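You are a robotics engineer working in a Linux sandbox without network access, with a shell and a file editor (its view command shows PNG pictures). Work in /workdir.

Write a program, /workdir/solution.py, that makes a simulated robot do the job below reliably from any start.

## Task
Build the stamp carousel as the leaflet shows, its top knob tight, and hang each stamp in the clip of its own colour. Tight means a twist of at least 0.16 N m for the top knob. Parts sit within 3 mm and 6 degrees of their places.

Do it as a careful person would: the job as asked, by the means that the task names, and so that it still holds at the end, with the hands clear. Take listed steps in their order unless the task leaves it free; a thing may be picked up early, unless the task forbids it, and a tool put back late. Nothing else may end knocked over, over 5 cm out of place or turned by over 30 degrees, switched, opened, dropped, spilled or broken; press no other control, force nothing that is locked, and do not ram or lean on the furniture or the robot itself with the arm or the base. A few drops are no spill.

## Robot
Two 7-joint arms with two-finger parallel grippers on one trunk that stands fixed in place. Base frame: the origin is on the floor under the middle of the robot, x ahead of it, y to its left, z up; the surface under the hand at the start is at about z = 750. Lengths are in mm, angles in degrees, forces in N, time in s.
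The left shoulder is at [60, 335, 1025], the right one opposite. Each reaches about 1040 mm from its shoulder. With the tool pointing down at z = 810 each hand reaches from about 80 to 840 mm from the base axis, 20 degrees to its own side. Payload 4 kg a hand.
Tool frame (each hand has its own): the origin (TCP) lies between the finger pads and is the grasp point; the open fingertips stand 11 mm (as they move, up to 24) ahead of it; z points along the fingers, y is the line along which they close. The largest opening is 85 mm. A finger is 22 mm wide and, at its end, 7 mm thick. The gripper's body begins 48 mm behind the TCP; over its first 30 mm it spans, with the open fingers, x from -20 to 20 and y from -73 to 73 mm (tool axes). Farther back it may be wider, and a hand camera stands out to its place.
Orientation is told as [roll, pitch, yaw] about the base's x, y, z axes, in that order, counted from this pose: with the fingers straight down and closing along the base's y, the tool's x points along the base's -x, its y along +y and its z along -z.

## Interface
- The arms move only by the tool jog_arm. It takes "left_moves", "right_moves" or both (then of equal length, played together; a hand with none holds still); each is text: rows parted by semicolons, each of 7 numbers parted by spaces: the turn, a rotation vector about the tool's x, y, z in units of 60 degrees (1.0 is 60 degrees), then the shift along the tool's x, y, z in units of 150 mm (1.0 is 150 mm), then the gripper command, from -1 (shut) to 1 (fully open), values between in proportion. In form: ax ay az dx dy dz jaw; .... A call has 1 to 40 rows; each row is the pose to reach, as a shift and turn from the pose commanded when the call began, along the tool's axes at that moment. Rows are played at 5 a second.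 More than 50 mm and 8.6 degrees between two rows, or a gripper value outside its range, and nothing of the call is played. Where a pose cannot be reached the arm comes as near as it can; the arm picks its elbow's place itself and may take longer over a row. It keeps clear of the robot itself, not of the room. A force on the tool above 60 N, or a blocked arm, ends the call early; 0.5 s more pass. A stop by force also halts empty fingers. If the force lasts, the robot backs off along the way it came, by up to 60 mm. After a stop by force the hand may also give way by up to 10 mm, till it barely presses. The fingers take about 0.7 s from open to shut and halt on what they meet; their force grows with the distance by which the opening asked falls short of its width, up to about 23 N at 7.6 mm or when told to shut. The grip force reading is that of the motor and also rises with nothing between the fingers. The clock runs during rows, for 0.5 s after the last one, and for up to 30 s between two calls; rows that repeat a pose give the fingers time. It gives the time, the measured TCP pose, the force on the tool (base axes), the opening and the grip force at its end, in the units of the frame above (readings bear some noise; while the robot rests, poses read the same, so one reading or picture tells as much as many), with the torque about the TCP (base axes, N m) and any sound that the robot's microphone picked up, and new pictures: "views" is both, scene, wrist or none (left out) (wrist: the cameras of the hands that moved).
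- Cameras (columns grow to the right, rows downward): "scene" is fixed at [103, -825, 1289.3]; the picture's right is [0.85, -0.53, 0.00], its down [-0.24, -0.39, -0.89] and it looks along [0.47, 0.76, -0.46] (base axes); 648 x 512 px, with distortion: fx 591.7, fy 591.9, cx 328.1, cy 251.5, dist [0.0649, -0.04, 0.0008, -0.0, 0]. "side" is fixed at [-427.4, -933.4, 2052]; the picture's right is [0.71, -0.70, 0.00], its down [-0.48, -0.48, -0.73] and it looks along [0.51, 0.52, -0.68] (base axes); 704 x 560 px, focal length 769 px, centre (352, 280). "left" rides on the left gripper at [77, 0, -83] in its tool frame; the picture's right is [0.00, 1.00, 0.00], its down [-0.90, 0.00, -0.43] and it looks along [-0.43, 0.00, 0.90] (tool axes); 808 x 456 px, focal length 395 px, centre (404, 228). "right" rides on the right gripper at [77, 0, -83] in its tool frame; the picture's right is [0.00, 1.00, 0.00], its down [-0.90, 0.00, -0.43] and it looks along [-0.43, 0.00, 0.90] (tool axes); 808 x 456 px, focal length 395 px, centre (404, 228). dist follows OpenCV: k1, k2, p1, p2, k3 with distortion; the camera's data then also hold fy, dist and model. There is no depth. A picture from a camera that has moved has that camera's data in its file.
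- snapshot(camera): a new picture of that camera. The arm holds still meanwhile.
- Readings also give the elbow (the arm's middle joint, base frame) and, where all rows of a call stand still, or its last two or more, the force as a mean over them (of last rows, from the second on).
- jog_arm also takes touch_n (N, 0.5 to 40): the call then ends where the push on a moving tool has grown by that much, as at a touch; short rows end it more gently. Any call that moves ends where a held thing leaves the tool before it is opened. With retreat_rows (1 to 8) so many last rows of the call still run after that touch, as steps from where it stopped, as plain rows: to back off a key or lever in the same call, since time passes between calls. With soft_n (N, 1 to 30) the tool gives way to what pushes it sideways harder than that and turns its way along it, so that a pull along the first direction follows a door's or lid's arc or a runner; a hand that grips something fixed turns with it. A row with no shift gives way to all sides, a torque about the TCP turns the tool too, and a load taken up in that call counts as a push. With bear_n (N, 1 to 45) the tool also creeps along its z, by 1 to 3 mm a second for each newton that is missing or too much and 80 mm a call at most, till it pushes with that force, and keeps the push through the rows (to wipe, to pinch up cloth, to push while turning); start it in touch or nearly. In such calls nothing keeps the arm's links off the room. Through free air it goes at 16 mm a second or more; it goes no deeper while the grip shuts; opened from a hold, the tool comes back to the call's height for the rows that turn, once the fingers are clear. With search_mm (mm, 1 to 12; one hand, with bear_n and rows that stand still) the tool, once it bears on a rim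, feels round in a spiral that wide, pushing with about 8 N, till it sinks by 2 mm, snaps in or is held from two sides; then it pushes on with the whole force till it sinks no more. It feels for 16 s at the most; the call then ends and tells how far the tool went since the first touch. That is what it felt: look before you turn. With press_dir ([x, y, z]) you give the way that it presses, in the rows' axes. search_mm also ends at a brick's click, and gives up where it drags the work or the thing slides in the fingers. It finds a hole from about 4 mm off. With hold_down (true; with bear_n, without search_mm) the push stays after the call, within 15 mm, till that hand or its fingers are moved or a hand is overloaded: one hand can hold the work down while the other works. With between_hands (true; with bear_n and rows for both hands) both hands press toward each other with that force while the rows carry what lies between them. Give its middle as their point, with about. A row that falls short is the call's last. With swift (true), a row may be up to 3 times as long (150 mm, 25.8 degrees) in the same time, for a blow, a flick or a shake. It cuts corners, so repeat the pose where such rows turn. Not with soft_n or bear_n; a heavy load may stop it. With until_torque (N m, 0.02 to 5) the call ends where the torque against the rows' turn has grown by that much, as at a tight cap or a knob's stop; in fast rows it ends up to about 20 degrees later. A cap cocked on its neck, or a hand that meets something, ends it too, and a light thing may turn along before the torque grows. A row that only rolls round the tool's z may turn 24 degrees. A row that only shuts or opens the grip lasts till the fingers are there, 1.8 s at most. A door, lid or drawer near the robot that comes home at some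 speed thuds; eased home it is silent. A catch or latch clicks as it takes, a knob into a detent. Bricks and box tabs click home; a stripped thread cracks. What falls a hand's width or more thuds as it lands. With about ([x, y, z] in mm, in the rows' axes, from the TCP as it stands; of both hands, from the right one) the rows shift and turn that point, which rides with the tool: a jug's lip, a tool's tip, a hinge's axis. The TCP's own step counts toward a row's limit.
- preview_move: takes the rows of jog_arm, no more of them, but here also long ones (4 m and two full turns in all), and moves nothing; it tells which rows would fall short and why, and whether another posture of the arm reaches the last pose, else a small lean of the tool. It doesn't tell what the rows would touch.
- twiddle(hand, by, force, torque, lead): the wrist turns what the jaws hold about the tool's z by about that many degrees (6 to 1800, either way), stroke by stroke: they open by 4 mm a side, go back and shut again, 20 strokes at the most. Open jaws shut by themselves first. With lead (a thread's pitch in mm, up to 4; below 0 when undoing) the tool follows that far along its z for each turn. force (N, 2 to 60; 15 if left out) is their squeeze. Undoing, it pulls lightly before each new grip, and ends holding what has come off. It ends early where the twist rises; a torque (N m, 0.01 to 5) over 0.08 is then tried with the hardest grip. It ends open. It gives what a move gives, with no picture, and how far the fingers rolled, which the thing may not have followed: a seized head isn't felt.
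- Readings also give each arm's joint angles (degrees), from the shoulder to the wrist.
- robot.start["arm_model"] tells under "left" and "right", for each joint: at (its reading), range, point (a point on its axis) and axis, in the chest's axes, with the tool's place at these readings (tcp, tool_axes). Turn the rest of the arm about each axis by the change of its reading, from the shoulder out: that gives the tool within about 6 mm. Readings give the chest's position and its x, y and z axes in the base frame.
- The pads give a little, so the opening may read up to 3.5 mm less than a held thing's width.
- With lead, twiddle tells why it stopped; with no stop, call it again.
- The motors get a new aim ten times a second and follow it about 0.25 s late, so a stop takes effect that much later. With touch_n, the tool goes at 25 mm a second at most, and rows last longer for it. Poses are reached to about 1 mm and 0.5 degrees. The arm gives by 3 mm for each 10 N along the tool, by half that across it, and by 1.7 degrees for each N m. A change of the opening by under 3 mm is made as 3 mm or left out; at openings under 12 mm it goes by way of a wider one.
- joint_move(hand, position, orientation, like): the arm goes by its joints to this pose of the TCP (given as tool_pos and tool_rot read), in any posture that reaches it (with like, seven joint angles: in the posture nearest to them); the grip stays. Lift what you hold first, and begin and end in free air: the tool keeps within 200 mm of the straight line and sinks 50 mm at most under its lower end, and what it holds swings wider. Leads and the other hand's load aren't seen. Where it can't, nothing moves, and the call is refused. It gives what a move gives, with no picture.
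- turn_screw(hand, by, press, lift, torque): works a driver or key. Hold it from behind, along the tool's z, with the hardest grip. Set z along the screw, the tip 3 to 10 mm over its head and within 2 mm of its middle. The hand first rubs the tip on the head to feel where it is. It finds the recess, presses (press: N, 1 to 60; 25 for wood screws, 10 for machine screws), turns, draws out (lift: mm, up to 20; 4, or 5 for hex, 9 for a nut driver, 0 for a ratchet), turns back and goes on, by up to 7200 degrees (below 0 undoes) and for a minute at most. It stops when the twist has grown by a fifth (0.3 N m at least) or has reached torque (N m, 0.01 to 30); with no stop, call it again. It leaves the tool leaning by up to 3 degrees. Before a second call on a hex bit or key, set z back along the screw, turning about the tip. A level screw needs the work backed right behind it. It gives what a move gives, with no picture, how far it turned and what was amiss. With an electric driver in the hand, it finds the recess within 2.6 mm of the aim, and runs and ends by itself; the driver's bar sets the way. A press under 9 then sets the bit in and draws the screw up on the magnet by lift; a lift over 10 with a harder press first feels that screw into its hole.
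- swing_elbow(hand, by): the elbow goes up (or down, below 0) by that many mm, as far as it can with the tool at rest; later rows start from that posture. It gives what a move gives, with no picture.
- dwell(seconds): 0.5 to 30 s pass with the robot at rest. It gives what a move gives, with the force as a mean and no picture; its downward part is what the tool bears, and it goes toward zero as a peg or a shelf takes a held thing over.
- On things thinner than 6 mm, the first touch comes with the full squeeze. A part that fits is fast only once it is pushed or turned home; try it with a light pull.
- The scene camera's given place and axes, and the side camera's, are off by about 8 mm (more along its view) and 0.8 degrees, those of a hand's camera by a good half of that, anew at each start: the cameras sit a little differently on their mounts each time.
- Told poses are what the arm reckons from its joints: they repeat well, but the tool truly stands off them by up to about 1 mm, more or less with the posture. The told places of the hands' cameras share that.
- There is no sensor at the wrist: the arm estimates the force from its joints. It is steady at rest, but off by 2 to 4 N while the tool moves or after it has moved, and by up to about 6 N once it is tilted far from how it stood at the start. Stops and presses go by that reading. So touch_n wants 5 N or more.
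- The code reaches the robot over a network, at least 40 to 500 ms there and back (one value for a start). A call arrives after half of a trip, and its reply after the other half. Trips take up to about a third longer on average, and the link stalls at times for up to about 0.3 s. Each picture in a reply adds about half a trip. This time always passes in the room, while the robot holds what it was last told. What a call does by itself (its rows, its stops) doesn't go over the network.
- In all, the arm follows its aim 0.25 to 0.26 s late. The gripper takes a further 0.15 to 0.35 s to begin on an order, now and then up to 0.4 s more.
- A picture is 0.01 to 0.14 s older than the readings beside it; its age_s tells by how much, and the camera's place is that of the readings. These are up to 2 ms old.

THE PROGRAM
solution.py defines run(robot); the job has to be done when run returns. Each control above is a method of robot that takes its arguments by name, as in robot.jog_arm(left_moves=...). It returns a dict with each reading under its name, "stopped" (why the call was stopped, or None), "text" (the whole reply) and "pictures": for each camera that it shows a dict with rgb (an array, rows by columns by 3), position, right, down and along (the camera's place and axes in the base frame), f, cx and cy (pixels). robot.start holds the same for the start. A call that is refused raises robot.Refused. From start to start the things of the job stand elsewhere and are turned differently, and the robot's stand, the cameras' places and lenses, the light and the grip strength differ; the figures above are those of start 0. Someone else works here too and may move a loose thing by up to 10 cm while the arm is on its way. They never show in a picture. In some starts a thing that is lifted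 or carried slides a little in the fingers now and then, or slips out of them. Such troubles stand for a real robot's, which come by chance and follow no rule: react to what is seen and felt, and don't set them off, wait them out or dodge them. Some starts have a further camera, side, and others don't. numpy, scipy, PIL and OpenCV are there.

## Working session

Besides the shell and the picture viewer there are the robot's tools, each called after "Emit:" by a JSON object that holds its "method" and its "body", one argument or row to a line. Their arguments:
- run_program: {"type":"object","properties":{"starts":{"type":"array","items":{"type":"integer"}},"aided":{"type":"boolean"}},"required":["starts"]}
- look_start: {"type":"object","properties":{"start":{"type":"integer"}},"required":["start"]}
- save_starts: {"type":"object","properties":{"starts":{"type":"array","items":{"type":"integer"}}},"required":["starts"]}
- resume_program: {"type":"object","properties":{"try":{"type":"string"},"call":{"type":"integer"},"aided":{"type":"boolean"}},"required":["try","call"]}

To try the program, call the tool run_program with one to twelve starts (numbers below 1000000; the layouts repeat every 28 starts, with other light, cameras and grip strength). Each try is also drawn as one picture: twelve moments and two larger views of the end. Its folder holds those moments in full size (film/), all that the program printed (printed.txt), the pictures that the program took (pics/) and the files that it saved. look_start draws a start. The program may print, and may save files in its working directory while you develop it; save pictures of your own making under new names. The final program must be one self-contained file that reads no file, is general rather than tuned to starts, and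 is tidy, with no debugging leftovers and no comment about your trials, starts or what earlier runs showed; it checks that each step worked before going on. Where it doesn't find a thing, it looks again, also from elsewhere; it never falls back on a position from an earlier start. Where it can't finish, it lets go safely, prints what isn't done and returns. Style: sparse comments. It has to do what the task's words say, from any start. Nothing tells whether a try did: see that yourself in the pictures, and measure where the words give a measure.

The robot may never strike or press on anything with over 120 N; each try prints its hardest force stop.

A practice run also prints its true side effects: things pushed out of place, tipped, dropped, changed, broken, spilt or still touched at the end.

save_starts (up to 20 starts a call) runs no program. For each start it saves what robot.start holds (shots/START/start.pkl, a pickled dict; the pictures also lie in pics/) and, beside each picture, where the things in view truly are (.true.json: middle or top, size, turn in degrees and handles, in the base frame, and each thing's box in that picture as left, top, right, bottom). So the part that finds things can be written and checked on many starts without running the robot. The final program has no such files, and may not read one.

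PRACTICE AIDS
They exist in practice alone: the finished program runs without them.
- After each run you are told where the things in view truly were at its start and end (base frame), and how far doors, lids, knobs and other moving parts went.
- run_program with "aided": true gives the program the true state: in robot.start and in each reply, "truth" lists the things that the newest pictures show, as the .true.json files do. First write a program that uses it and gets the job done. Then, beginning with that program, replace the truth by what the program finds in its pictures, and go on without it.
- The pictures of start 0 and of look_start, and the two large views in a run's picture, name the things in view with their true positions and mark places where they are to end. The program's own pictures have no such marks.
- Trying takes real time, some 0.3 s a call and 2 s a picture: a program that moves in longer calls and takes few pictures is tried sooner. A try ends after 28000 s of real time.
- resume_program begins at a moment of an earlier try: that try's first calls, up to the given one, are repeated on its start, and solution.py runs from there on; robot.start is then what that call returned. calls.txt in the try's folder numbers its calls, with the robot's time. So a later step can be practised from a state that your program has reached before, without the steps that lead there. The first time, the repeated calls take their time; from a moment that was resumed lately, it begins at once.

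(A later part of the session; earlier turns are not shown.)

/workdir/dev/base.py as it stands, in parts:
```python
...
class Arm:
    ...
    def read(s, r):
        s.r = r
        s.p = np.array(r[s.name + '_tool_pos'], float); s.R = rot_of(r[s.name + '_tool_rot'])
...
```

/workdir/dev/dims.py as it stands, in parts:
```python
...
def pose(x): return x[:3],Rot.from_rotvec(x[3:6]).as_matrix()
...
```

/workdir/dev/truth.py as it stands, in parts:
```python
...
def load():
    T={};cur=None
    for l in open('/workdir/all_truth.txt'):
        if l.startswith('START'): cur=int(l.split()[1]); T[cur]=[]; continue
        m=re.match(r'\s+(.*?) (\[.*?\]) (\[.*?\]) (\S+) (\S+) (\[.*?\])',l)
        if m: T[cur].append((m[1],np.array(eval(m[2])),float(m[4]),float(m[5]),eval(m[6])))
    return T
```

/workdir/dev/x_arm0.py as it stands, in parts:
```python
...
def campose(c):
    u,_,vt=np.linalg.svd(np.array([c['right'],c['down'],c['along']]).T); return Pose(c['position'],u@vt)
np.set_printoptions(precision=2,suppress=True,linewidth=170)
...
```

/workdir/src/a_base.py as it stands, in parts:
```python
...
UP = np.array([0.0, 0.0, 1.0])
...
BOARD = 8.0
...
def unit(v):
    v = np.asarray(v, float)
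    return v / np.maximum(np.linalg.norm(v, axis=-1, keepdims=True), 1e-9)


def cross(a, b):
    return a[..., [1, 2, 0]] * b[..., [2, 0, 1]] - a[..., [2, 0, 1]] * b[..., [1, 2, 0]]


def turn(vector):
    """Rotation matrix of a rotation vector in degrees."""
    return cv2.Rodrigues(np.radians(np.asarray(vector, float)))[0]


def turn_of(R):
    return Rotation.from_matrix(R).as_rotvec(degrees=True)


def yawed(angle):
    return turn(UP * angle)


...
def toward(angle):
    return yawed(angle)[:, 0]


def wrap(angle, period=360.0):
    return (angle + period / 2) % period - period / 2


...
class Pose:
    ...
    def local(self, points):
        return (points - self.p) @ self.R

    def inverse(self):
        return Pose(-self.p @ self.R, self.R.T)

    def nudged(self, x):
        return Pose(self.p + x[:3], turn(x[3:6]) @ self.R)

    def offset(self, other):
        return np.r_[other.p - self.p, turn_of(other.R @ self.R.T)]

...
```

```bash
cd /workdir; cat > src/b_shape.py <<'E'


class Lathe:
    """A turned solid; with mouth, a sector round the heading 'facing' is cut away."""

    def __init__(self, profile, paint, at=(0, 0), mouth=0.0, facing=0.0, sides=32):
        self.paint, self.at, self.mouth, self.axes = paint, np.array([*at, 0.0]), mouth, yawed(facing)
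        profile = np.array(profile, float)
        a = np.radians(facing + np.linspace(mouth, 360 - mouth, sides + 1))
        r, z = profile.T
        self.grid = self.at + np.stack([np.outer(np.cos(a), r), np.outer(np.sin(a), r), np.tile(z, (len(a), 1))], -1)
        self.low, self.high, self.wide = z.min() - 3, z.max() + 3, r.max() + 3
        section = np.zeros((int((self.high - self.low) * 5) + 1, int(self.wide * 5) + 1), np.uint8)
        cv2.fillPoly(section, [np.rint((profile - [0, self.low]) * 5).astype(np.int32)], 1)
        outer, inner = (cv2.distanceTransform(m, cv2.DIST_L2, 5) for m in (1 - section, section))
        self.table = (outer - inner + section) / 5

    def gap(self, points):
        x, y, z = np.moveaxis((points - self.at) @ self.axes, -1, 0)
        r = np.hypot(x, y)
        rc, zc = np.minimum(r, self.wide), np.clip(z, self.low, self.high)
        d = self.table[((zc - self.low) * 5).astype(int), (rc * 5).astype(int)] + np.hypot(r - rc, z - zc)
        if self.mouth:
            a = math.radians(self.mouth)
            d = np.maximum(d, x * math.sin(a) - abs(y) * math.cos(a))
        return d


class Box:
    mouth = 0.0

    def __init__(self, hx, hy, bottom, top, paint, at=(0, 0)):
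        self.paint = paint
        self.centre, self.half = np.array([*at, (bottom + top) / 2]), np.array([hx, hy, (top - bottom) / 2])
        corners = (1, -1), (1, 1), (-1, 1), (-1, -1), (1, -1)
        self.grid = self.centre + self.half * np.array([[[0, 0, -1], [x, y, -1], [x, y, 1], [0, 0, 1]] for x, y in corners])

    def gap(self, points):
        return box_gap(points, self.centre, self.half)


def box_gap(points, centre, half):
    q = abs(points - centre) - half
    return np.linalg.norm(np.maximum(q, 0), axis=-1) + np.minimum(q.max(-1), 0)


class Shape:
    """Edges for fitting to pictures and surface points for colours and clearances."""

    def __init__(self, *solids, pitch=2.5):
        self.solids = solids
        edges, skin = [], []

        def edge(a, b, n1, n2):
            length = np.linalg.norm(b - a)
            if length > 1e-6 and n1 @ n2 < 0.99999:
                n = max(1, round(length / pitch))
                for t in (np.arange(n) + 0.5) / n:
                    edges.append([*(a + (b - a) * t), *((b - a) / length), *n1, *n2, length / n / pitch])

        for index, solid in enumerate(solids):
            G = solid.grid
            N = unit(cross(G[1:, 1:] - G[:-1, :-1], G[:-1, 1:] - G[1:, :-1]))
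            hollow = np.allclose(G[0, 0], G[0, -1])
            for i, j in np.ndindex(N.shape[:2]):
                if j or hollow:
                    edge(G[i, j], G[i + 1, j], N[i, j - 1], N[i, j])
                if i or not solid.mouth:
                    edge(G[i, j], G[i, j + 1], N[i - 1, j], N[i, j])
                (a, b), (c, d) = G[i:i + 2, j:j + 2]
                along = int(np.linalg.norm(b - a) / pitch) + 1
                for t in (np.arange(along) + 0.5) / along:
                    e, f = a + (b - a) * t, c + (d - c) * t
                    n = int(np.linalg.norm(f - e) / pitch) + 1
                    skin += [[*(e + (f - e) * (k + 0.5) / n), *N[i, j], index] for k in range(n)]
            for j in range(N.shape[1] if solid.mouth else 0):
                edge(G[0, j], G[0, j + 1], N[0, j], unit(G[0, 0] - G[1, 0]))
                edge(G[-1, j], G[-1, j + 1], N[-1, j], unit(G[-1, 0] - G[-2, 0]))
        edges, skin = np.array(edges), np.array(skin)
        edges = edges[self.gap(edges[:, :3]) > -0.4]
        self.points, self.tangents, self.face1, self.face2 = (edges[:, k:k + 3] for k in (0, 3, 6, 9))
        self.length, self.sharp = edges[:, 12], (self.face1 * self.face2).sum(1) < 0.8
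        skin = skin[self.gap(skin[:, :3] + skin[:, 3:6]) > 0.3]
        skin = skin[np.unique(np.c_[skin[:, :3] // pitch, np.rint(skin[:, 3:6])], axis=0, return_index=True)[1]]
        self.skin, self.normals = skin[:, :3], skin[:, 3:6]
        self.paints = np.array([solid.paint for solid in solids])[skin[:, 6].astype(int)]
        self.cloud = np.vstack([self.skin, self.points[self.sharp]])
        self.height = max(solid.grid[..., 2].max() for solid in solids)
        self.centre = UP * self.height / 2
        self.radius = np.linalg.norm(self.cloud - self.centre, axis=1).max()

    def gap(self, points):
        return np.min([solid.gap(points) for solid in self.solids], 0)

    def hides(self, points, eye):
        """Which points lie behind this shape; all in its own frame."""
        ray, to_centre = unit(eye - points), self.centre - points
        middle = (ray * to_centre).sum(1)
        chord = np.sqrt(np.maximum(self.radius ** 2 + middle ** 2 - (to_centre ** 2).sum(1), 0))
        t, end = np.maximum(middle - chord, 1.5), middle + chord
        hidden = np.zeros(len(points), bool)
        live = np.flatnonzero(t < end)
        while len(live):
            steps = t[live, None] + [0, 2, 4]
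            gap = self.gap(points[live, None] + ray[live, None] * steps[..., None])
            hidden[live] = gap.min(1) < -0.35
            t[live] += 4 + np.maximum(gap[:, 2], 2)
            live = live[~hidden[live] & (t[live] < end[live])]
        return hidden

    def outline(self, eye):
        """The edge points seen from there, and their weights."""
        ray = eye - self.points
        a, b = (self.face1 * ray).sum(1) > 0, (self.face2 * ray).sum(1) > 0
        i = np.flatnonzero((a != b) | (self.sharp & a & b))
        i = i[~self.hides(self.points[i], eye)]
        return i, self.length[i] * np.where(a[i] != b[i], 1, 0.45)


HUB, SLEEVE, FOOT_TOP, SPINDLE_TOP = 17.0, 52.0, 15.0, 167.5


def wheel_shape(reach):
    solids = [Lathe([(4.25, 0), (14, 0), (14, HUB), (4.25, HUB), (4.25, 0)], "black")]
    for k in range(4):
        way, half = toward(90 * k)[:2], (reach - 26) / 2
        solids.append(Box(*((5, half) if k % 2 else (half, 5)), 0, 5, "black", way * reach / 2))
        solids.append(Lathe([(8, 0), (14, 0), (14, 5), (8, 5), (8, 0)], str(k), way * reach, 45, 90 * k, 20))
    shape = Shape(*solids)
    shape.reach = reach
    return shape


def stamp_shape(hx, hy, block, neck, head, radius, height):
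    handle = [(0, block), (6.4, block), (5, block + 2.7), (5, neck), (radius, head), (radius, height - 3.8),
              (radius - 0.6, height - 1.2), (radius - 2.1, height), (0, height)]
    shape = Shape(Box(hx - 1, hy - 1.1, 0, 3, "rubber"), Box(hx, hy, 3, block, "wood"), Lathe(handle, "0"))
    shape.head, shape.girth, shape.block = head, radius, np.array([hx, hy, block])
    shape.seat = neck + (head - neck) * 3 / (radius - 5)
    return shape


FOOT = Shape(Lathe([(0, 0), (59.7, 0), (59.7, 8), (58.5, 9.3), (0, FOOT_TOP)], "enamel", sides=72),
             Lathe([(0, 14), (3.75, 14), (3.75, SPINDLE_TOP - 2.5), (2.7, SPINDLE_TOP), (0, SPINDLE_TOP)], "steel", sides=24))
TUBE = Shape(Lathe([(4.2, 0), (9, 0), (9, SLEEVE), (4.2, SLEEVE), (4.2, 0)], "steel"))
KNOB = Shape(Lathe([(0, 10), (4, 10), (4, 0), (9, 0), (9, 13), (14.7, 16.5), (14.7, 26), (12, 29), (0, 29)], "0"))
PLANK = Shape(Box(135, 105, 0, BOARD, "wood"), pitch=8)
LARGE_WHEEL, SMALL_WHEEL = wheel_shape(64), wheel_shape(40)
LARGE_STAMP = stamp_shape(23.2, 10.2, 15.8, 38, 45.5, 12.5, 60)
SMALL_STAMP = stamp_shape(12.2, 12.2, 10.4, 29.5, 36, 11.3, 50.5)
TUBE.girth, KNOB.girth, FOOT.girth, LARGE_WHEEL.girth, SMALL_WHEEL.girth = 9, 14.7, 3.75, 14, 14


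def fingertip(opening):
    """How far the fingertips stand ahead of the TCP."""
    return math.sqrt(57.5 ** 2 - (min(opening, 85) / 2 - 5.5) ** 2) - 33


def hand_boxes(opening):
    """Centres and half sizes of the boxes that hold the hand, in the tool frame."""
    y, tip = opening / 2, fingertip(opening)
    finger = [(-11, 11, y, y + 7.8, tip - 37.5, tip), (-7.5, 7.5, y + 4, y + 13, tip - 45, tip - 7),
              (-17.5, 17.5, y + 2, y + 28, tip - 58, tip - 36), (-17.5, 17.5, 12, max(y + 40, 68), -90, tip - 55)]
    body = [(-20, 20, -42, 42, -100, -48), (-38, 38, -38, 38, -170, -98), (-46, 46, -46, 46, -330, -140),
            (-54, -30, -25, 25, -118, -83), (62, 100, -15, 15, -114, -81), (30, 75, -15, 15, -125, -98),
            (35, 85, -47, 47, -168, -137)]
    boxes = np.array(finger + [(a, b, -d, -c, e, f) for a, b, c, d, e, f in finger] + body, float)
    return (boxes[:, ::2] + boxes[:, 1::2]) / 2, (boxes[:, 1::2] - boxes[:, ::2]) / 2
E
cat > src/d_view.py <<'E'


LENS = Pose((77, 0, -82.7), Rotation.from_euler("xyz", [-25.48, 0, 90], degrees=True).as_matrix())


class Camera:
    """How a hand's camera truly sits on its mount, and its colour cast."""

    def __init__(self):
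        self.error, self.balance = np.zeros(6), np.ones(3, np.float32)


class View:
    def __init__(self, picture, camera, opening):
        u, _, vt = np.linalg.svd(np.array([picture["right"], picture["down"], picture["along"]]).T)
        self.told = Pose(picture["position"], u @ vt)
        self.tool = self.told @ LENS.inverse()
        self.camera, self.opening, self.rgb = camera, opening, np.asarray(picture["rgb"])
        self.focal, self.middle = picture["f"], np.array([picture["cx"], picture["cy"]]) - 0.5
        self.size = np.array(self.rgb.shape[1::-1])
        self.image = cv2.GaussianBlur(self.rgb.astype(np.float32), (0, 0), 0.6)
        self.maps = {}
        self.remount()

    def remount(self):
        self.eye = self.told @ Pose().nudged(self.camera.error)

    def pixels(self, points):
        q = self.eye.local(points)
        return q[..., :2] / np.maximum(q[..., 2:], 1) * self.focal + self.middle

    def shows(self, points):
        """Which points lie in the picture and not behind the fingers."""
        uv = self.pixels(points)
        inside = ((uv > 3) & (uv < self.size - 4)).all(-1)
        low = inside & (uv[..., 1] > 0.4 * self.size[1])
        eye = self.tool.local(self.eye.p)
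        ray = 1 / (self.tool.local(points[low]) - eye + 1e-6)[:, None]
        centre, half = (b[:8] for b in hand_boxes(self.opening))
        a, b = (centre - half - 0.6 - eye) * ray, (centre + half + 0.6 - eye) * ray
        enter, leave = np.minimum(a, b).max(-1), np.maximum(a, b).min(-1)
        inside[low] = ~((enter < leave) & (enter > 0) & (enter < 1)).any(1)
        return inside

    def pick(self, image, uv):
        u, v = np.moveaxis(np.clip(np.rint(uv), 0, self.size - 1).astype(int), -1, 0)
        return image[v, u]

    def normals(self, points, tangents):
        uv = self.pixels(points)
        return uv, unit(self.pixels(points + tangents * 0.5) - uv)[:, ::-1] * [1, -1]

    def edges(self, points, tangents, reach):
        """For each model edge point: the picture's edge nearby, its normal and its strength."""
        uv, normal = self.normals(points, tangents)
        k = np.arange(-reach - 2, reach + 3)
        side = normal[:, None, None, ::-1] * [-1, 1] * np.array([[-1], [0], [1.0]])
        at = (uv[:, None, None] + normal[:, None, None] * k[:, None, None] + side).astype(np.float32)
        line = cv2.remap(self.image, at.reshape(len(uv), -1, 2), None, cv2.INTER_LINEAR, borderMode=cv2.BORDER_REPLICATE)
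        line = line.reshape(len(uv), len(k), 3, 3).mean(2)
        step = line[:, 2:] - line[:, :-2]
        step += 0.7 * (step - step.mean(-1, keepdims=True))
        step = np.linalg.norm(step, axis=-1) / (line.mean((1, 2))[:, None] + 25)
        a, b, c, k = step[:, :-2], step[:, 1:-1], step[:, 2:], k[2:-2]
        merit = np.where((b >= a) & (b > c), np.sqrt(b) * np.exp(-0.5 * (k / (0.8 * reach)) ** 2), 0)
        rows, j = np.arange(len(uv)), merit.argmax(1)
        a, b, c = a[rows, j], b[rows, j], c[rows, j]
        off = np.clip(k[j] + (a - c) / np.minimum(2 * (a - 2 * b + c), -1e-6), -reach - 1, reach + 1)
        return uv + normal * off[:, None], normal, np.clip((b - 0.05) / 0.25, 0, 1) * (merit[rows, j] > 0)


class Part:
    def __init__(self, name, shape, colours=(), pose=None):
        self.name, self.shape, self.colours, self.pose = name, shape, colours, pose
        self.mounted = False

    @property
    def centre(self):
        return self.pose(self.shape.centre)

    def cloud(self):
        return self.pose(self.shape.cloud)

    def at(self, pose):
        return Part(self.name, self.shape, self.colours, pose)


def unhidden(points, view, others):
    seen = view.shows(points)
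    for other in others:
        if seen.any():
            seen[seen] = ~other.shape.hides(other.pose.local(points[seen]), other.pose.local(view.eye.p))
    return seen


def in_front(part, view, others):
    """The other parts that may cover this one in the view."""
    ray = unit(part.centre - view.eye.p)
    return [other for other in others if other is not part and other.name != part.name
            and np.linalg.norm(cross(other.centre - view.eye.p, ray)) < other.shape.radius + part.shape.radius]


def outline(part, view, others=()):
    i, weight = part.shape.outline(part.pose.local(view.eye.p))
    seen = unhidden(part.pose(part.shape.points[i]), view, in_front(part, view, others))
    return part.shape.points[i[seen]], part.shape.tangents[i[seen]], weight[seen]


def pad_edges(opening):
    tip, inner, outer = fingertip(opening) - 0.7, opening / 2 - 0.25, opening / 2 + 7.6
    ends = np.array([[(9.5, inner, tip), (9.5, outer, tip)], [(9.5, outer, tip), (9.8, outer + 0.1, tip - 7.4)],
                     [(9.5, inner, tip), (-9.5, inner, tip)], [(-9.5, inner, tip), (-11.1, inner + 0.5, tip - 36.8)]])
    a, b = np.vstack([ends, ends * [1, -1, 1]]).transpose(1, 0, 2)
    t = np.linspace(0.12, 0.88, 12)[:, None, None]
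    return (a + (b - a) * t).reshape(-1, 3), np.tile(unit(b - a), (12, 1))


class Prior:
    """What is known of a part's pose: spreads in mm and degrees along some axes, about one of its points."""

    def __init__(self, part, spread, axes=np.eye(3), pivot=None):
        self.part, self.pose = part, part.pose
        self.pivot = part.shape.centre if pivot is None else pivot
        self.weight = np.kron(np.eye(2), axes.T) / np.array(spread, float)[:, None]

    def error(self):
        now = self.part.pose
        return self.weight @ np.r_[now(self.pivot) - self.pose(self.pivot), turn_of(now.R @ self.pose.R.T)]

    def move(self, x):
        R = turn(x[3:]) @ self.part.pose.R
        self.part.pose = Pose(self.part.pose(self.pivot) + x[:3] - R @ self.pivot, R)


def fit(priors, views, reaches=(4, 3, 2), others=(), calibrate=False):
    """Moves the parts, and if asked the cameras' mounts, till their outlines lie on the pictures' edges."""
    cameras = list({view.camera: 0 for view in views}) if calibrate else []
    size = 6 * (len(priors) + len(cameras))
    mount_weight = np.diag([1 / 5.0] * 3 + [1 / 0.4] * 3)
    for reach in reaches:
        matches = []
        for view in views:
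            for k, prior in enumerate(priors):
                part = prior.part
                if (abs(view.pixels(part.centre) - view.middle) < view.size / 2 + 3 * part.shape.radius).all():
                    points, tangents, weight = outline(part, view, others)
                    if len(points) > 5:
                        uv, normal, strength = view.edges(part.pose(points), tangents @ part.pose.R.T, reach)
                        matches.append((view, k, points, uv, normal, weight * strength ** 2))
            if calibrate and view.opening > 80:
                points, tangents = pad_edges(view.opening)
                uv, normal, strength = view.edges(view.tool(points), tangents @ view.tool.R.T, reach)
                matches.append((view, None, view.tool(points), uv, normal, 0.3 * strength ** 2))
        for _ in range(4):
            H, g = np.zeros((size, size)), np.zeros(size)
            for view, k, points, uv, normal, weight in matches:
                X = points if k is None else priors[k].part.pose(points)
                q = view.eye.local(X)
                miss = ((view.pixels(X) - uv) * normal).sum(1)
                slope = np.c_[normal, -(normal * q[:, :2]).sum(1) / q[:, 2]] * view.focal / q[:, 2:]
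                J = np.zeros((len(X), size))
                if k is not None:
                    push, lever = slope @ view.eye.R.T, X - priors[k].part.pose(priors[k].pivot)
                    J[:, 6 * k:6 * k + 6] = np.c_[push, np.radians(cross(lever, push))]
                if calibrate:
                    c = 6 * (len(priors) + cameras.index(view.camera))
                    J[:, c:c + 6] = -np.c_[slope, np.radians(cross(q, slope))]
                weight = weight / (1 + (miss / (0.3 * reach)) ** 2)
                H += J.T @ (J * weight[:, None])
                g += J.T @ (miss * weight)
            known = [(p.weight, p.error()) for p in priors] + [(mount_weight, mount_weight @ c.error) for c in cameras]
            for k, (W, error) in enumerate(known):
                H[6 * k:6 * k + 6, 6 * k:6 * k + 6] += W.T @ W
                g[6 * k:6 * k + 6] += W.T @ error
            step = -np.linalg.solve(H, g).reshape(-1, 6)
            for prior, x in zip(priors, step):
                prior.move(x)
            for camera, x in zip(cameras, step[len(priors):]):
                camera.error = camera.error + x
            for view in views if calibrate else ():
                view.remount()
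E
cat > dev/lib.py <<'E'
import pickle,time,glob,json,sys,os,re
os.chdir('/workdir')
for _f in sorted(glob.glob('src/[a-y]_*.py')): exec(compile(open(_f).read(),_f,'exec'))
np.set_printoptions(precision=2,suppress=True,linewidth=170)
def survey_dir(s): return sorted(glob.glob(f'runs/00[67]_start{s}'))[-1]
LAY=[0,3,7,10,11,13,17,19,20,21,23,26]
def load_views(s):
    L=pickle.load(open(survey_dir(s)+'/log.pkl','rb')); C={'left':Camera(),'right':Camera()}
    V=[View(c,C[h],w) for h,c,w in L]
    for v,(h,c,w) in zip(V,L): v.hand=h
    return V,C
def truth_of(s):
    T={}
    for f in glob.glob(f'shots/{s}/pics/*.true.json'):
        for t in json.load(open(f))['things']:
            if 'centre' in t: T[(t['name'],tuple(t['centre']))]=t
    return list(T.values())
def crop(v,parts,size=200,half=None,at=None,gamma=.7):
    U=[v.pixels(p.pose(outline(p,v)[0])) for p in parts]; U=np.vstack(U) if U else np.zeros((0,2))
    c=v.pixels(parts[0].centre if at is None else at)
    if half is None: half=parts[0].shape.radius*1.15
    h=half*v.focal/max(v.eye.local(parts[0].centre if at is None else at)[2],30); s=size/2/h
    A=np.array([[s,0,size/2-c[0]*s],[0,s,size/2-c[1]*s]])
    im=cv2.warpAffine((255*(v.rgb/255.)**gamma).astype(np.uint8),A,(size,size),flags=cv2.INTER_CUBIC)
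    for u in U@A[:,:2].T+A[:,2]:
        if (u>=0).all() and (u<size-1).all(): im[int(u[1]+.5),int(u[0]+.5)]=(0,255,0)
    return im[...,::-1].copy()
def sheet(ims,n,path='tmp/a.png'):
    ims=list(ims); ims+=[ims[0]*0]*(-len(ims)%n); cv2.imwrite(path,np.vstack([np.hstack(ims[i:i+n]) for i in range(0,len(ims),n)]))
E
cat > dev/t_cal.py <<'E'
import time; t0=time.time()
exec(open('/workdir/dev/lib.py').read()); print('import',time.time()-t0,[len(s.cloud) for s in (FOOT,TUBE,KNOB,PLANK,LARGE_WHEEL,LARGE_STAMP)])
out=[]; CAL={}
for s in LAY:
    V,C=load_views(s); T=truth_of(s); t0=time.time()
    fit([],V,(20,12,6,3,2),calibrate=True); a=[c.error for c in C.values()]
    P=[Part(t['name'],PLANK if 'board' in t['name'] else FOOT,(),Pose([*t['centre'][:2],750],yawed(t['yaw']+90))) for t in T if 'board' in t['name'] or 'foot' in t['name']]
    p0=[p.pose for p in P]
    fit([Prior(p,[10,10,.3,.05,.05,5]) for p in P],V,(6,4,3,2,2),calibrate=True); CAL[s]=[c.error for c in C.values()]
    print(s,'%.1fs'%(time.time()-t0),C['left'].error,C['left'].error-a[0],C['right'].error-a[1],np.array([a.offset(p.pose)[:3] for a,p in zip(p0,P)]).ravel().round(1))
    for t in T:
        if 'sleeve' in t['name'] or 'knob' in t['name']:
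            c=np.array(t['centre']); W=sorted([v for v in V if v.shows(c[None])[0]],key=lambda v:np.linalg.norm(v.eye.p-c))
            out+=[crop(v,[],100,36,c,1) for v in (W+W)[:5]]
pickle.dump(CAL,open('tmp/cal.pkl','wb'))
sheet(out,15)
E
python dev/t_cal.py
```

```text
import 0.6522865295410156 [5460, 856, 772, 2124, 2892, 1496]
0 0.5s [ 2.39  3.06  7.14 -0.44 -0.04  0.15] [-0.1   0.1   0.03  0.04  0.04 -0.01] [ 0.02 -0.07 -0.   -0.05 -0.01  0.  ] [ 0.6 -0.5  1.3  1.1 -1.1 -1.6  0.7 -0.6 -1. ]
3 0.5s [-3.66  1.45  0.08  0.3  -0.12 -0.59] [-0.21  0.67 -0.59  0.35  0.1  -0.06] [-0.24  0.58 -0.01  0.31  0.1  -0.05] [-0.6  1.9  0.8 -0.2  1.3 -1.4 -0.7  1.4 -1.3]
7 0.5s [-0.16 -2.09 -4.45 -0.2  -0.29  0.69] [ 0.26 -0.47 -0.18 -0.24 -0.12 -0.02] [-0.01  0.98 -0.34  0.52  0.    0.02] [ 0.7 -0.2  0.2  0.3 -0.6 -1.  -0.1  0.2 -1.5]
10 0.4s [ 1.56 -5.23  9.55 -0.28  0.27  0.16] [ 0.52 -0.78  0.83 -0.18  0.15  0.68] [-0.13  1.16 -0.26  0.55  0.06 -0.  ] [-0.6  0.2  0.6 -1.2  0.3 -1.1 -0.8 -0.  -1.4]
11 0.4s [ 0.4  -1.19 -2.75  0.05  0.25  0.06] [-0.31  0.22  0.1   0.09  0.1  -0.09] [-0.01  0.23  0.02  0.06  0.04  0.15] [ 1.  -0.7  1.7  1.6 -1.4 -1.1 -0.4  0.2 -0.6]
13 0.4s [ -0.79  -2.93 -13.43  -0.02  -0.35   0.22] [ 0.51 -0.44 -2.31 -0.06 -0.2  -0.06] [2.38 1.78 6.47 0.65 0.35 0.98] [-0.6  1.6 -0.7  0.2 -0.  -1.7]
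17 0.4s [ 1.79 -2.93  2.71 -0.36 -0.17 -0.47] [ 0.11 -0.22  0.03 -0.13 -0.07 -0.05] [-0.49  1.16  2.71  0.28 -0.25  0.02] [-0.8  0.5  0.5 -0.3  0.2 -1.2]
19 0.5s [-0.16  2.44  3.53 -0.05 -0.08 -0.02] [ 0.01  0.18 -0.39  0.11  0.   -0.  ] [-0.59  0.45 -0.26  0.23  0.22 -0.13] [-0.9 -1.4 -0.3 -1.3 -1.5 -1.5 -0.1 -0.2 -1.7]
20 0.5s [-5.91  0.13  3.5  -0.36  0.4  -0.11] [-1.52  1.28  5.54  0.06 -0.17  0.03] [-0.07  0.56 -0.23  0.33  0.04  0.05] [-0.6  0.   0.4 -1.   0.3 -1.2 -0.5  0.2 -1.4]
21 0.5s [-4.    0.52 -3.28 -0.04  0.49  0.55] [-3.34  1.07 -4.92  0.23  0.16 -1.88] [-0.22  0.31 -0.37  0.15  0.1   0.04] [-1.3  1.1  0.9 -1.9  0.5 -0.2 -1.3  0.7 -0.9]
23 0.5s [ 4.41  0.78 -6.7   0.29 -0.29  0.26] [ 0.43  0.5  -0.35  0.26 -0.18  0.04] [ 1.81  2.18  1.45 -0.04 -0.47  2.55] [ 1.8  0.3  0.4  1.  -0.4 -1.3  1.1  0.1 -1.2]
26 0.5s [-2.62  4.18  2.29  0.39 -0.13 -0.16] [-0.11  0.68 -0.35  0.37  0.05 -0.03] [ 0.5  -0.23 -0.1  -0.12 -0.2   0.05] [-0.2 -0.4  0.1  0.5 -1.3 -1.4 -0.2 -0.6 -1.7]
```

View /workdir/tmp/a.png

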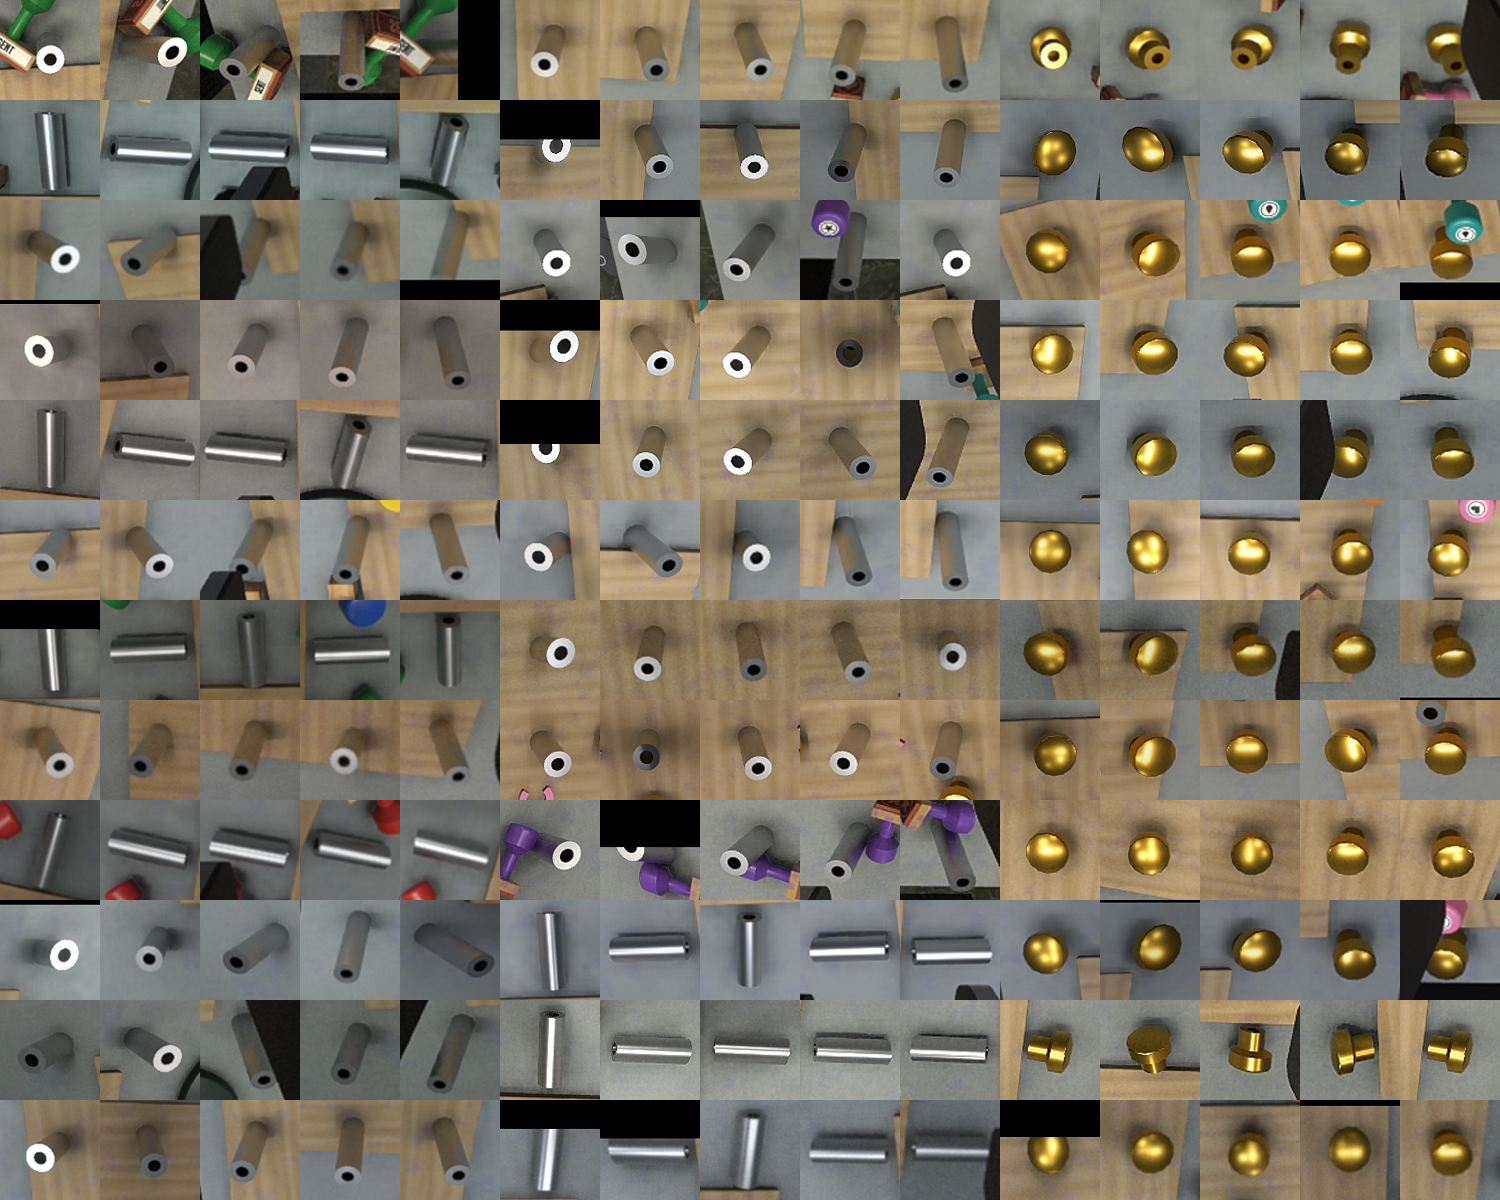

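```bash
cd /workdir; python - <<'E'
s=open('src/d_view.py').read()
s=s.replace('''

class Part:''','''
    def contrast(self, uv, normal):
        """Strength, 0 to 1, of edges with that normal at or next to those pixels."""
        if "edges" not in self.maps:
            light = cv2.GaussianBlur(self.image.mean(-1), (0, 0), 2) + 25
            image = self.image + 0.7 * (self.image - self.image.mean(-1, keepdims=True))
            gx, gy = (cv2.Sobel(image, -1, *d, scale=0.25) for d in ((1, 0), (0, 1)))
            xx, xy, yy = (np.einsum("ijk,ijk->ij", a, b) / light ** 2 for a, b in ((gx, gx), (gx, gy), (gy, gy)))
            ways = [toward(22.5 * k)[:2].tolist() for k in range(8)]
            steps = [np.sqrt(np.maximum(c * c * xx + 2 * c * s * xy + s * s * yy, 0)) for c, s in ways]
            maps = [np.clip((steps[k] - 1.3 * steps[k - 4] - 0.04) * 1000, 0, 255).astype(np.uint8) for k in range(8)]
            self.maps["edges"] = np.dstack([m // 2 + cv2.dilate(m, np.ones((3, 3))) // 2 for m in maps])
        way = np.rint(np.arctan2(normal[:, 1], normal[:, 0]) * 8 / math.pi).astype(int) % 8
        u, v = np.moveaxis(np.clip(np.rint(uv), 0, self.size - 1).astype(int), -1, 0)
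        return self.maps["edges"][v, u, way] / np.float32(255)


class Part:''')
s+='''

def grid(*axes):
    return np.stack(np.meshgrid(*axes, indexing="ij"), -1).reshape(-1, len(axes))


def calibrate_on_pads(views):
    """The open fingers tell where the camera sits on the hand."""
    first, steps = views[0], np.arange(-18, 18.1, 1.2)
    points, tangents = pad_edges(first.opening)
    points, shifts = first.tool(points), grid(steps, steps, steps)
    normal = first.normals(points, tangents @ first.tool.R.T)[1]
    uv = first.pixels(points - (shifts @ first.eye.R.T)[:, None])
    score = sum(view.contrast(uv, normal).mean(1) for view in views)
    first.camera.error = first.camera.error + np.r_[shifts[score.argmax()], 0, 0, 0]
    for view in views:
        view.remount()
    fit([], views, (5, 3, 2), calibrate=True)
'''
open('src/d_view.py','w').write(s)
E
cat > dev/t_cal.py <<'E'
exec(open('/workdir/dev/lib.py').read())
out=[]; CAL={}; ST={}
for s in LAY:
    V,C=load_views(s); T=truth_of(s); t0=time.time()
    for h in C: calibrate_on_pads([v for v in V if v.hand==h])
    a=[c.error for c in C.values()]
    P=[Part(t['name'],PLANK if 'board' in t['name'] else FOOT,(),Pose([*t['centre'][:2],750],yawed(t['yaw']+90))) for t in T if 'board' in t['name'] or 'foot' in t['name']]
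    fit([Prior(p,[10,10,.3,.05,.05,5]) for p in P],V,(6,4,3,2,2),calibrate=True); CAL[s]=[c.error for c in C.values()]
    print(s,'%.1fs'%(time.time()-t0),C['left'].error-a[0],C['right'].error-a[1],end=' ')
    f=[p for p in P if p.shape is FOOT][0].pose.p
    for h in C:
        G=f+grid(np.arange(-200,0,8.),np.arange(-60,60,8.),[0]); px=np.vstack([v.pick(v.image,v.pixels(G[v.shows(G)])) for v in V if v.hand==h]); g=np.median(px/px.mean(1,keepdims=True),0); print(g,int(np.median(px)),end=' ')
        for v in V:
            if v.hand!=h: continue
            im=v.image/g.astype(np.float32); hsv=cv2.cvtColor(im/255,cv2.COLOR_RGB2HSV)
            def add(n,X):
                X=X[v.shows(X)]
                if len(X): ST.setdefault(n,{}).setdefault((s,h),[]).append(v.pick(hsv,v.pixels(X))/[1,1,np.median(px)/255])
            add('table',G[::5])
            for t in T:
                n=t['name']; c=np.array(t['centre'])
                if 'handled' in n and t['tilt']==0: add(n.split()[0],c+[0,0,t['size'][2]/2-4]+np.array([9*toward(a) for a in range(0,360,30)]))
                if 'knob' in n and t['tilt']==0: add('brass',c+[0,0,12]+np.array([r*toward(a) for a in range(0,360,30) for r in (5,11)]))
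                if 'board' in n: add('wood',c+grid(np.arange(-90,90,20.),np.arange(-90,90,20.),[4]))
                if 'foot' in n: add('foot',c-[0,0,72]+np.array([r*toward(a) for a in range(0,360,30) for r in (25,50)]))
                if 'wheel' in n and t['tilt']==0:
                    R=64 if 'large' in n else 40
                    add('black',c+[0,0,8]+np.array([9*toward(a) for a in range(0,360,30)]))
                    for k in range(4): add('clip%d_%d'%(R,k),c-[0,0,4]+R*toward(t['yaw']+90*k)+np.array([11*toward(t['yaw']+90*k+a) for a in range(70,300,30)]))
    print()
pickle.dump(CAL,open('tmp/cal.pkl','wb'))
for n,D in sorted(ST.items()):
    A=[np.vstack(x) for x in D.values() if len(np.vstack(x))>30]; h0=np.median(A[0][:,0])
    for a in A: a[:,0]=h0+wrap(a[:,0]-h0)
    M=np.array([np.median(a,0) for a in A]); A=np.vstack(A)
    print('%-9s'%n,'hue',np.percentile(A[:,0],[5,50,95]).round(0),'med',M[:,0].min().round(),M[:,0].max().round(),'sat',np.percentile(A[:,1],[5,50,95]),'med',M[:,1].min().round(2),M[:,1].max().round(2),'val',np.percentile(A[:,2],[5,50,95]))
E
python dev/t_cal.py
```

```text
0 1.7s [-0.1   0.09  0.03  0.04  0.04 -0.01] [ 0.01 -0.07 -0.   -0.05 -0.01  0.  ] [1.01 1.03 0.96] 144 [0.99 1.03 0.98] 121 
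3 1.6s [-0.21  0.67 -0.59  0.35  0.1  -0.06] [-0.24  0.58 -0.01  0.31  0.1  -0.05] [0.93 1.04 1.03] 121 [0.96 1.02 1.01] 111 
7 1.5s [ 0.27 -0.48 -0.18 -0.24 -0.12 -0.02] [-0.    0.97 -0.34  0.52  0.    0.02] [0.97 1.03 1.  ] 116 [1.   1.02 0.97] 116 
10 1.6s [-0.31 -0.14 -0.27 -0.05  0.12 -0.11] [-0.12  1.16 -0.26  0.55  0.06  0.  ] [1.05 1.   0.94] 129 [0.97 1.02 1.01] 140 
11 1.6s [-0.31  0.22  0.1   0.09  0.1  -0.09] [-0.01  0.23  0.02  0.06  0.04  0.15] [1.02 1.   0.97] 126 [0.96 1.02 1.02] 113 
13 1.5s [ 1.6  -0.84 -3.06 -0.14 -0.33 -0.06] [ 0.25  1.1  -0.52  0.66 -0.11  0.05] [0.97 1.01 1.02] 154 [0.97 1.01 1.02] 127 
17 1.5s [ 0.09 -0.22  0.04 -0.13 -0.07 -0.05] [-0.13  0.58 -0.23  0.34  0.04 -0.05] [1.   1.03 0.98] 107 [0.98 1.02 1.  ] 103 
19 1.6s [-0.    0.18 -0.39  0.11  0.01 -0.  ] [-0.59  0.45 -0.26  0.23  0.22 -0.13] [1.   1.01 0.98] 129 [1.   1.01 0.98] 112 
20 1.7s [-0.21 -0.4  -0.15 -0.21  0.08 -0.04] [-0.07  0.56 -0.23  0.33  0.04  0.05] [0.98 1.02 1.  ] 108 [1.   1.02 0.97] 114 
21 1.6s [-0.42 -0.08 -0.12 -0.04  0.15 -0.11] [-0.15  0.36 -0.15  0.18  0.09  0.06] [0.96 1.02 1.02] 140 [0.95 1.   1.04] 113 
23 1.5s [ 0.69  0.54 -0.3   0.26 -0.23  0.2 ] [ 0.97  0.37 -0.3   0.2  -0.4   0.21] [0.98 1.03 0.99] 101 [0.99 1.03 0.98] 132 
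26 1.6s [-0.12  0.68 -0.36  0.37  0.05 -0.03] [ 0.5  -0.23 -0.1  -0.12 -0.2   0.05] [0.94 1.01 1.04] 126 [0.95 1.01 1.04] 109 
black     hue [220. 283. 336.] med 245.0 310.0 sat [0.02 0.03 0.06] med 0.03 0.05 val [0.3  0.53 0.79]
blue      hue [222. 224. 228.] med 223.0 224.0 sat [0.42 0.69 0.76] med 0.67 0.71 val [0.82 1.19 1.48]
brass     hue [38. 40. 50.] med 40.0 40.0 sat [0.33 0.76 0.81] med 0.74 0.78 val [0.62 1.14 2.25]
clip40_0  hue [333. 337. 339.] med 333.0 339.0 sat [0.35 0.41 0.45] med 0.37 0.45 val [1.77 1.97 2.15]
clip40_1  hue [21. 24. 27.] med 23.0 26.0 sat [0.56 0.71 0.8 ] med 0.64 0.78 val [1.73 1.96 2.14]
clip40_2  hue [178. 180. 181.] med 179.0 181.0 sat [0.41 0.58 0.72] med 0.49 0.7 val [1.17 1.32 1.47]
clip40_3  hue [268. 270. 274.] med 268.0 271.0 sat [0.37 0.5  0.56] med 0.47 0.56 val [1.23 1.43 1.6 ]
clip64_0  hue [0. 1. 3.] med 1.0 2.0 sat [0.52 0.72 0.76] med 0.71 0.73 val [0.92 1.22 1.47]
clip64_1  hue [43. 45. 46.] med 44.0 45.0 sat [0.68 0.79 0.83] med 0.77 0.81 val [1.13 1.47 1.69]
clip64_2  hue [124. 131. 132.] med 128.0 132.0 sat [0.35 0.55 0.61] med 0.52 0.59 val [0.6  0.86 1.03]
clip64_3  hue [223. 224. 228.] med 224.0 225.0 sat [0.53 0.68 0.72] med 0.65 0.7 val [0.85 1.11 1.32]
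foot      hue [113. 146. 156.] med 139.0 149.0 sat [0.02 0.17 0.28] med 0.13 0.21 val [0.39 0.5  0.96]
green     hue [127. 131. 133.] med 130.0 131.0 sat [0.34 0.58 0.65] med 0.55 0.59 val [0.71 0.94 1.13]
orange    hue [16. 23. 25.] med 22.0 24.0 sat [0.21 0.76 0.83] med 0.7 0.78 val [1.27 1.7  1.99]
pink      hue [335. 337. 345.] med 336.0 339.0 sat [0.16 0.44 0.48] med 0.42 0.46 val [1.35 1.73 1.98]
purple    hue [267. 270. 307.] med 267.0 272.0 sat [0.08 0.52 0.57] med 0.47 0.54 val [0.87 1.23 1.71]
red       hue [-0.  1.  2.] med 1.0 1.0 sat [0.5  0.73 0.77] med 0.72 0.74 val [0.82 1.13 1.4 ]
table     hue [ 71. 247. 386.] med 224.0 261.0 sat [0.   0.01 0.22] med 0.01 0.02 val [0.45 1.02 1.17]
teal      hue [174. 179. 182.] med 178.0 180.0 sat [0.05 0.64 0.73] med 0.58 0.69 val [0.87 1.17 1.67]
wood      hue [20. 31. 33.] med 31.0 32.0 sat [0.28 0.37 0.44] med 0.34 0.39 val [0.77 1.29 1.64]
yellow    hue [42. 45. 46.] med 44.0 45.0 sat [0.6  0.8  0.85] med 0.76 0.82 val [0.83 1.36 1.61]
```

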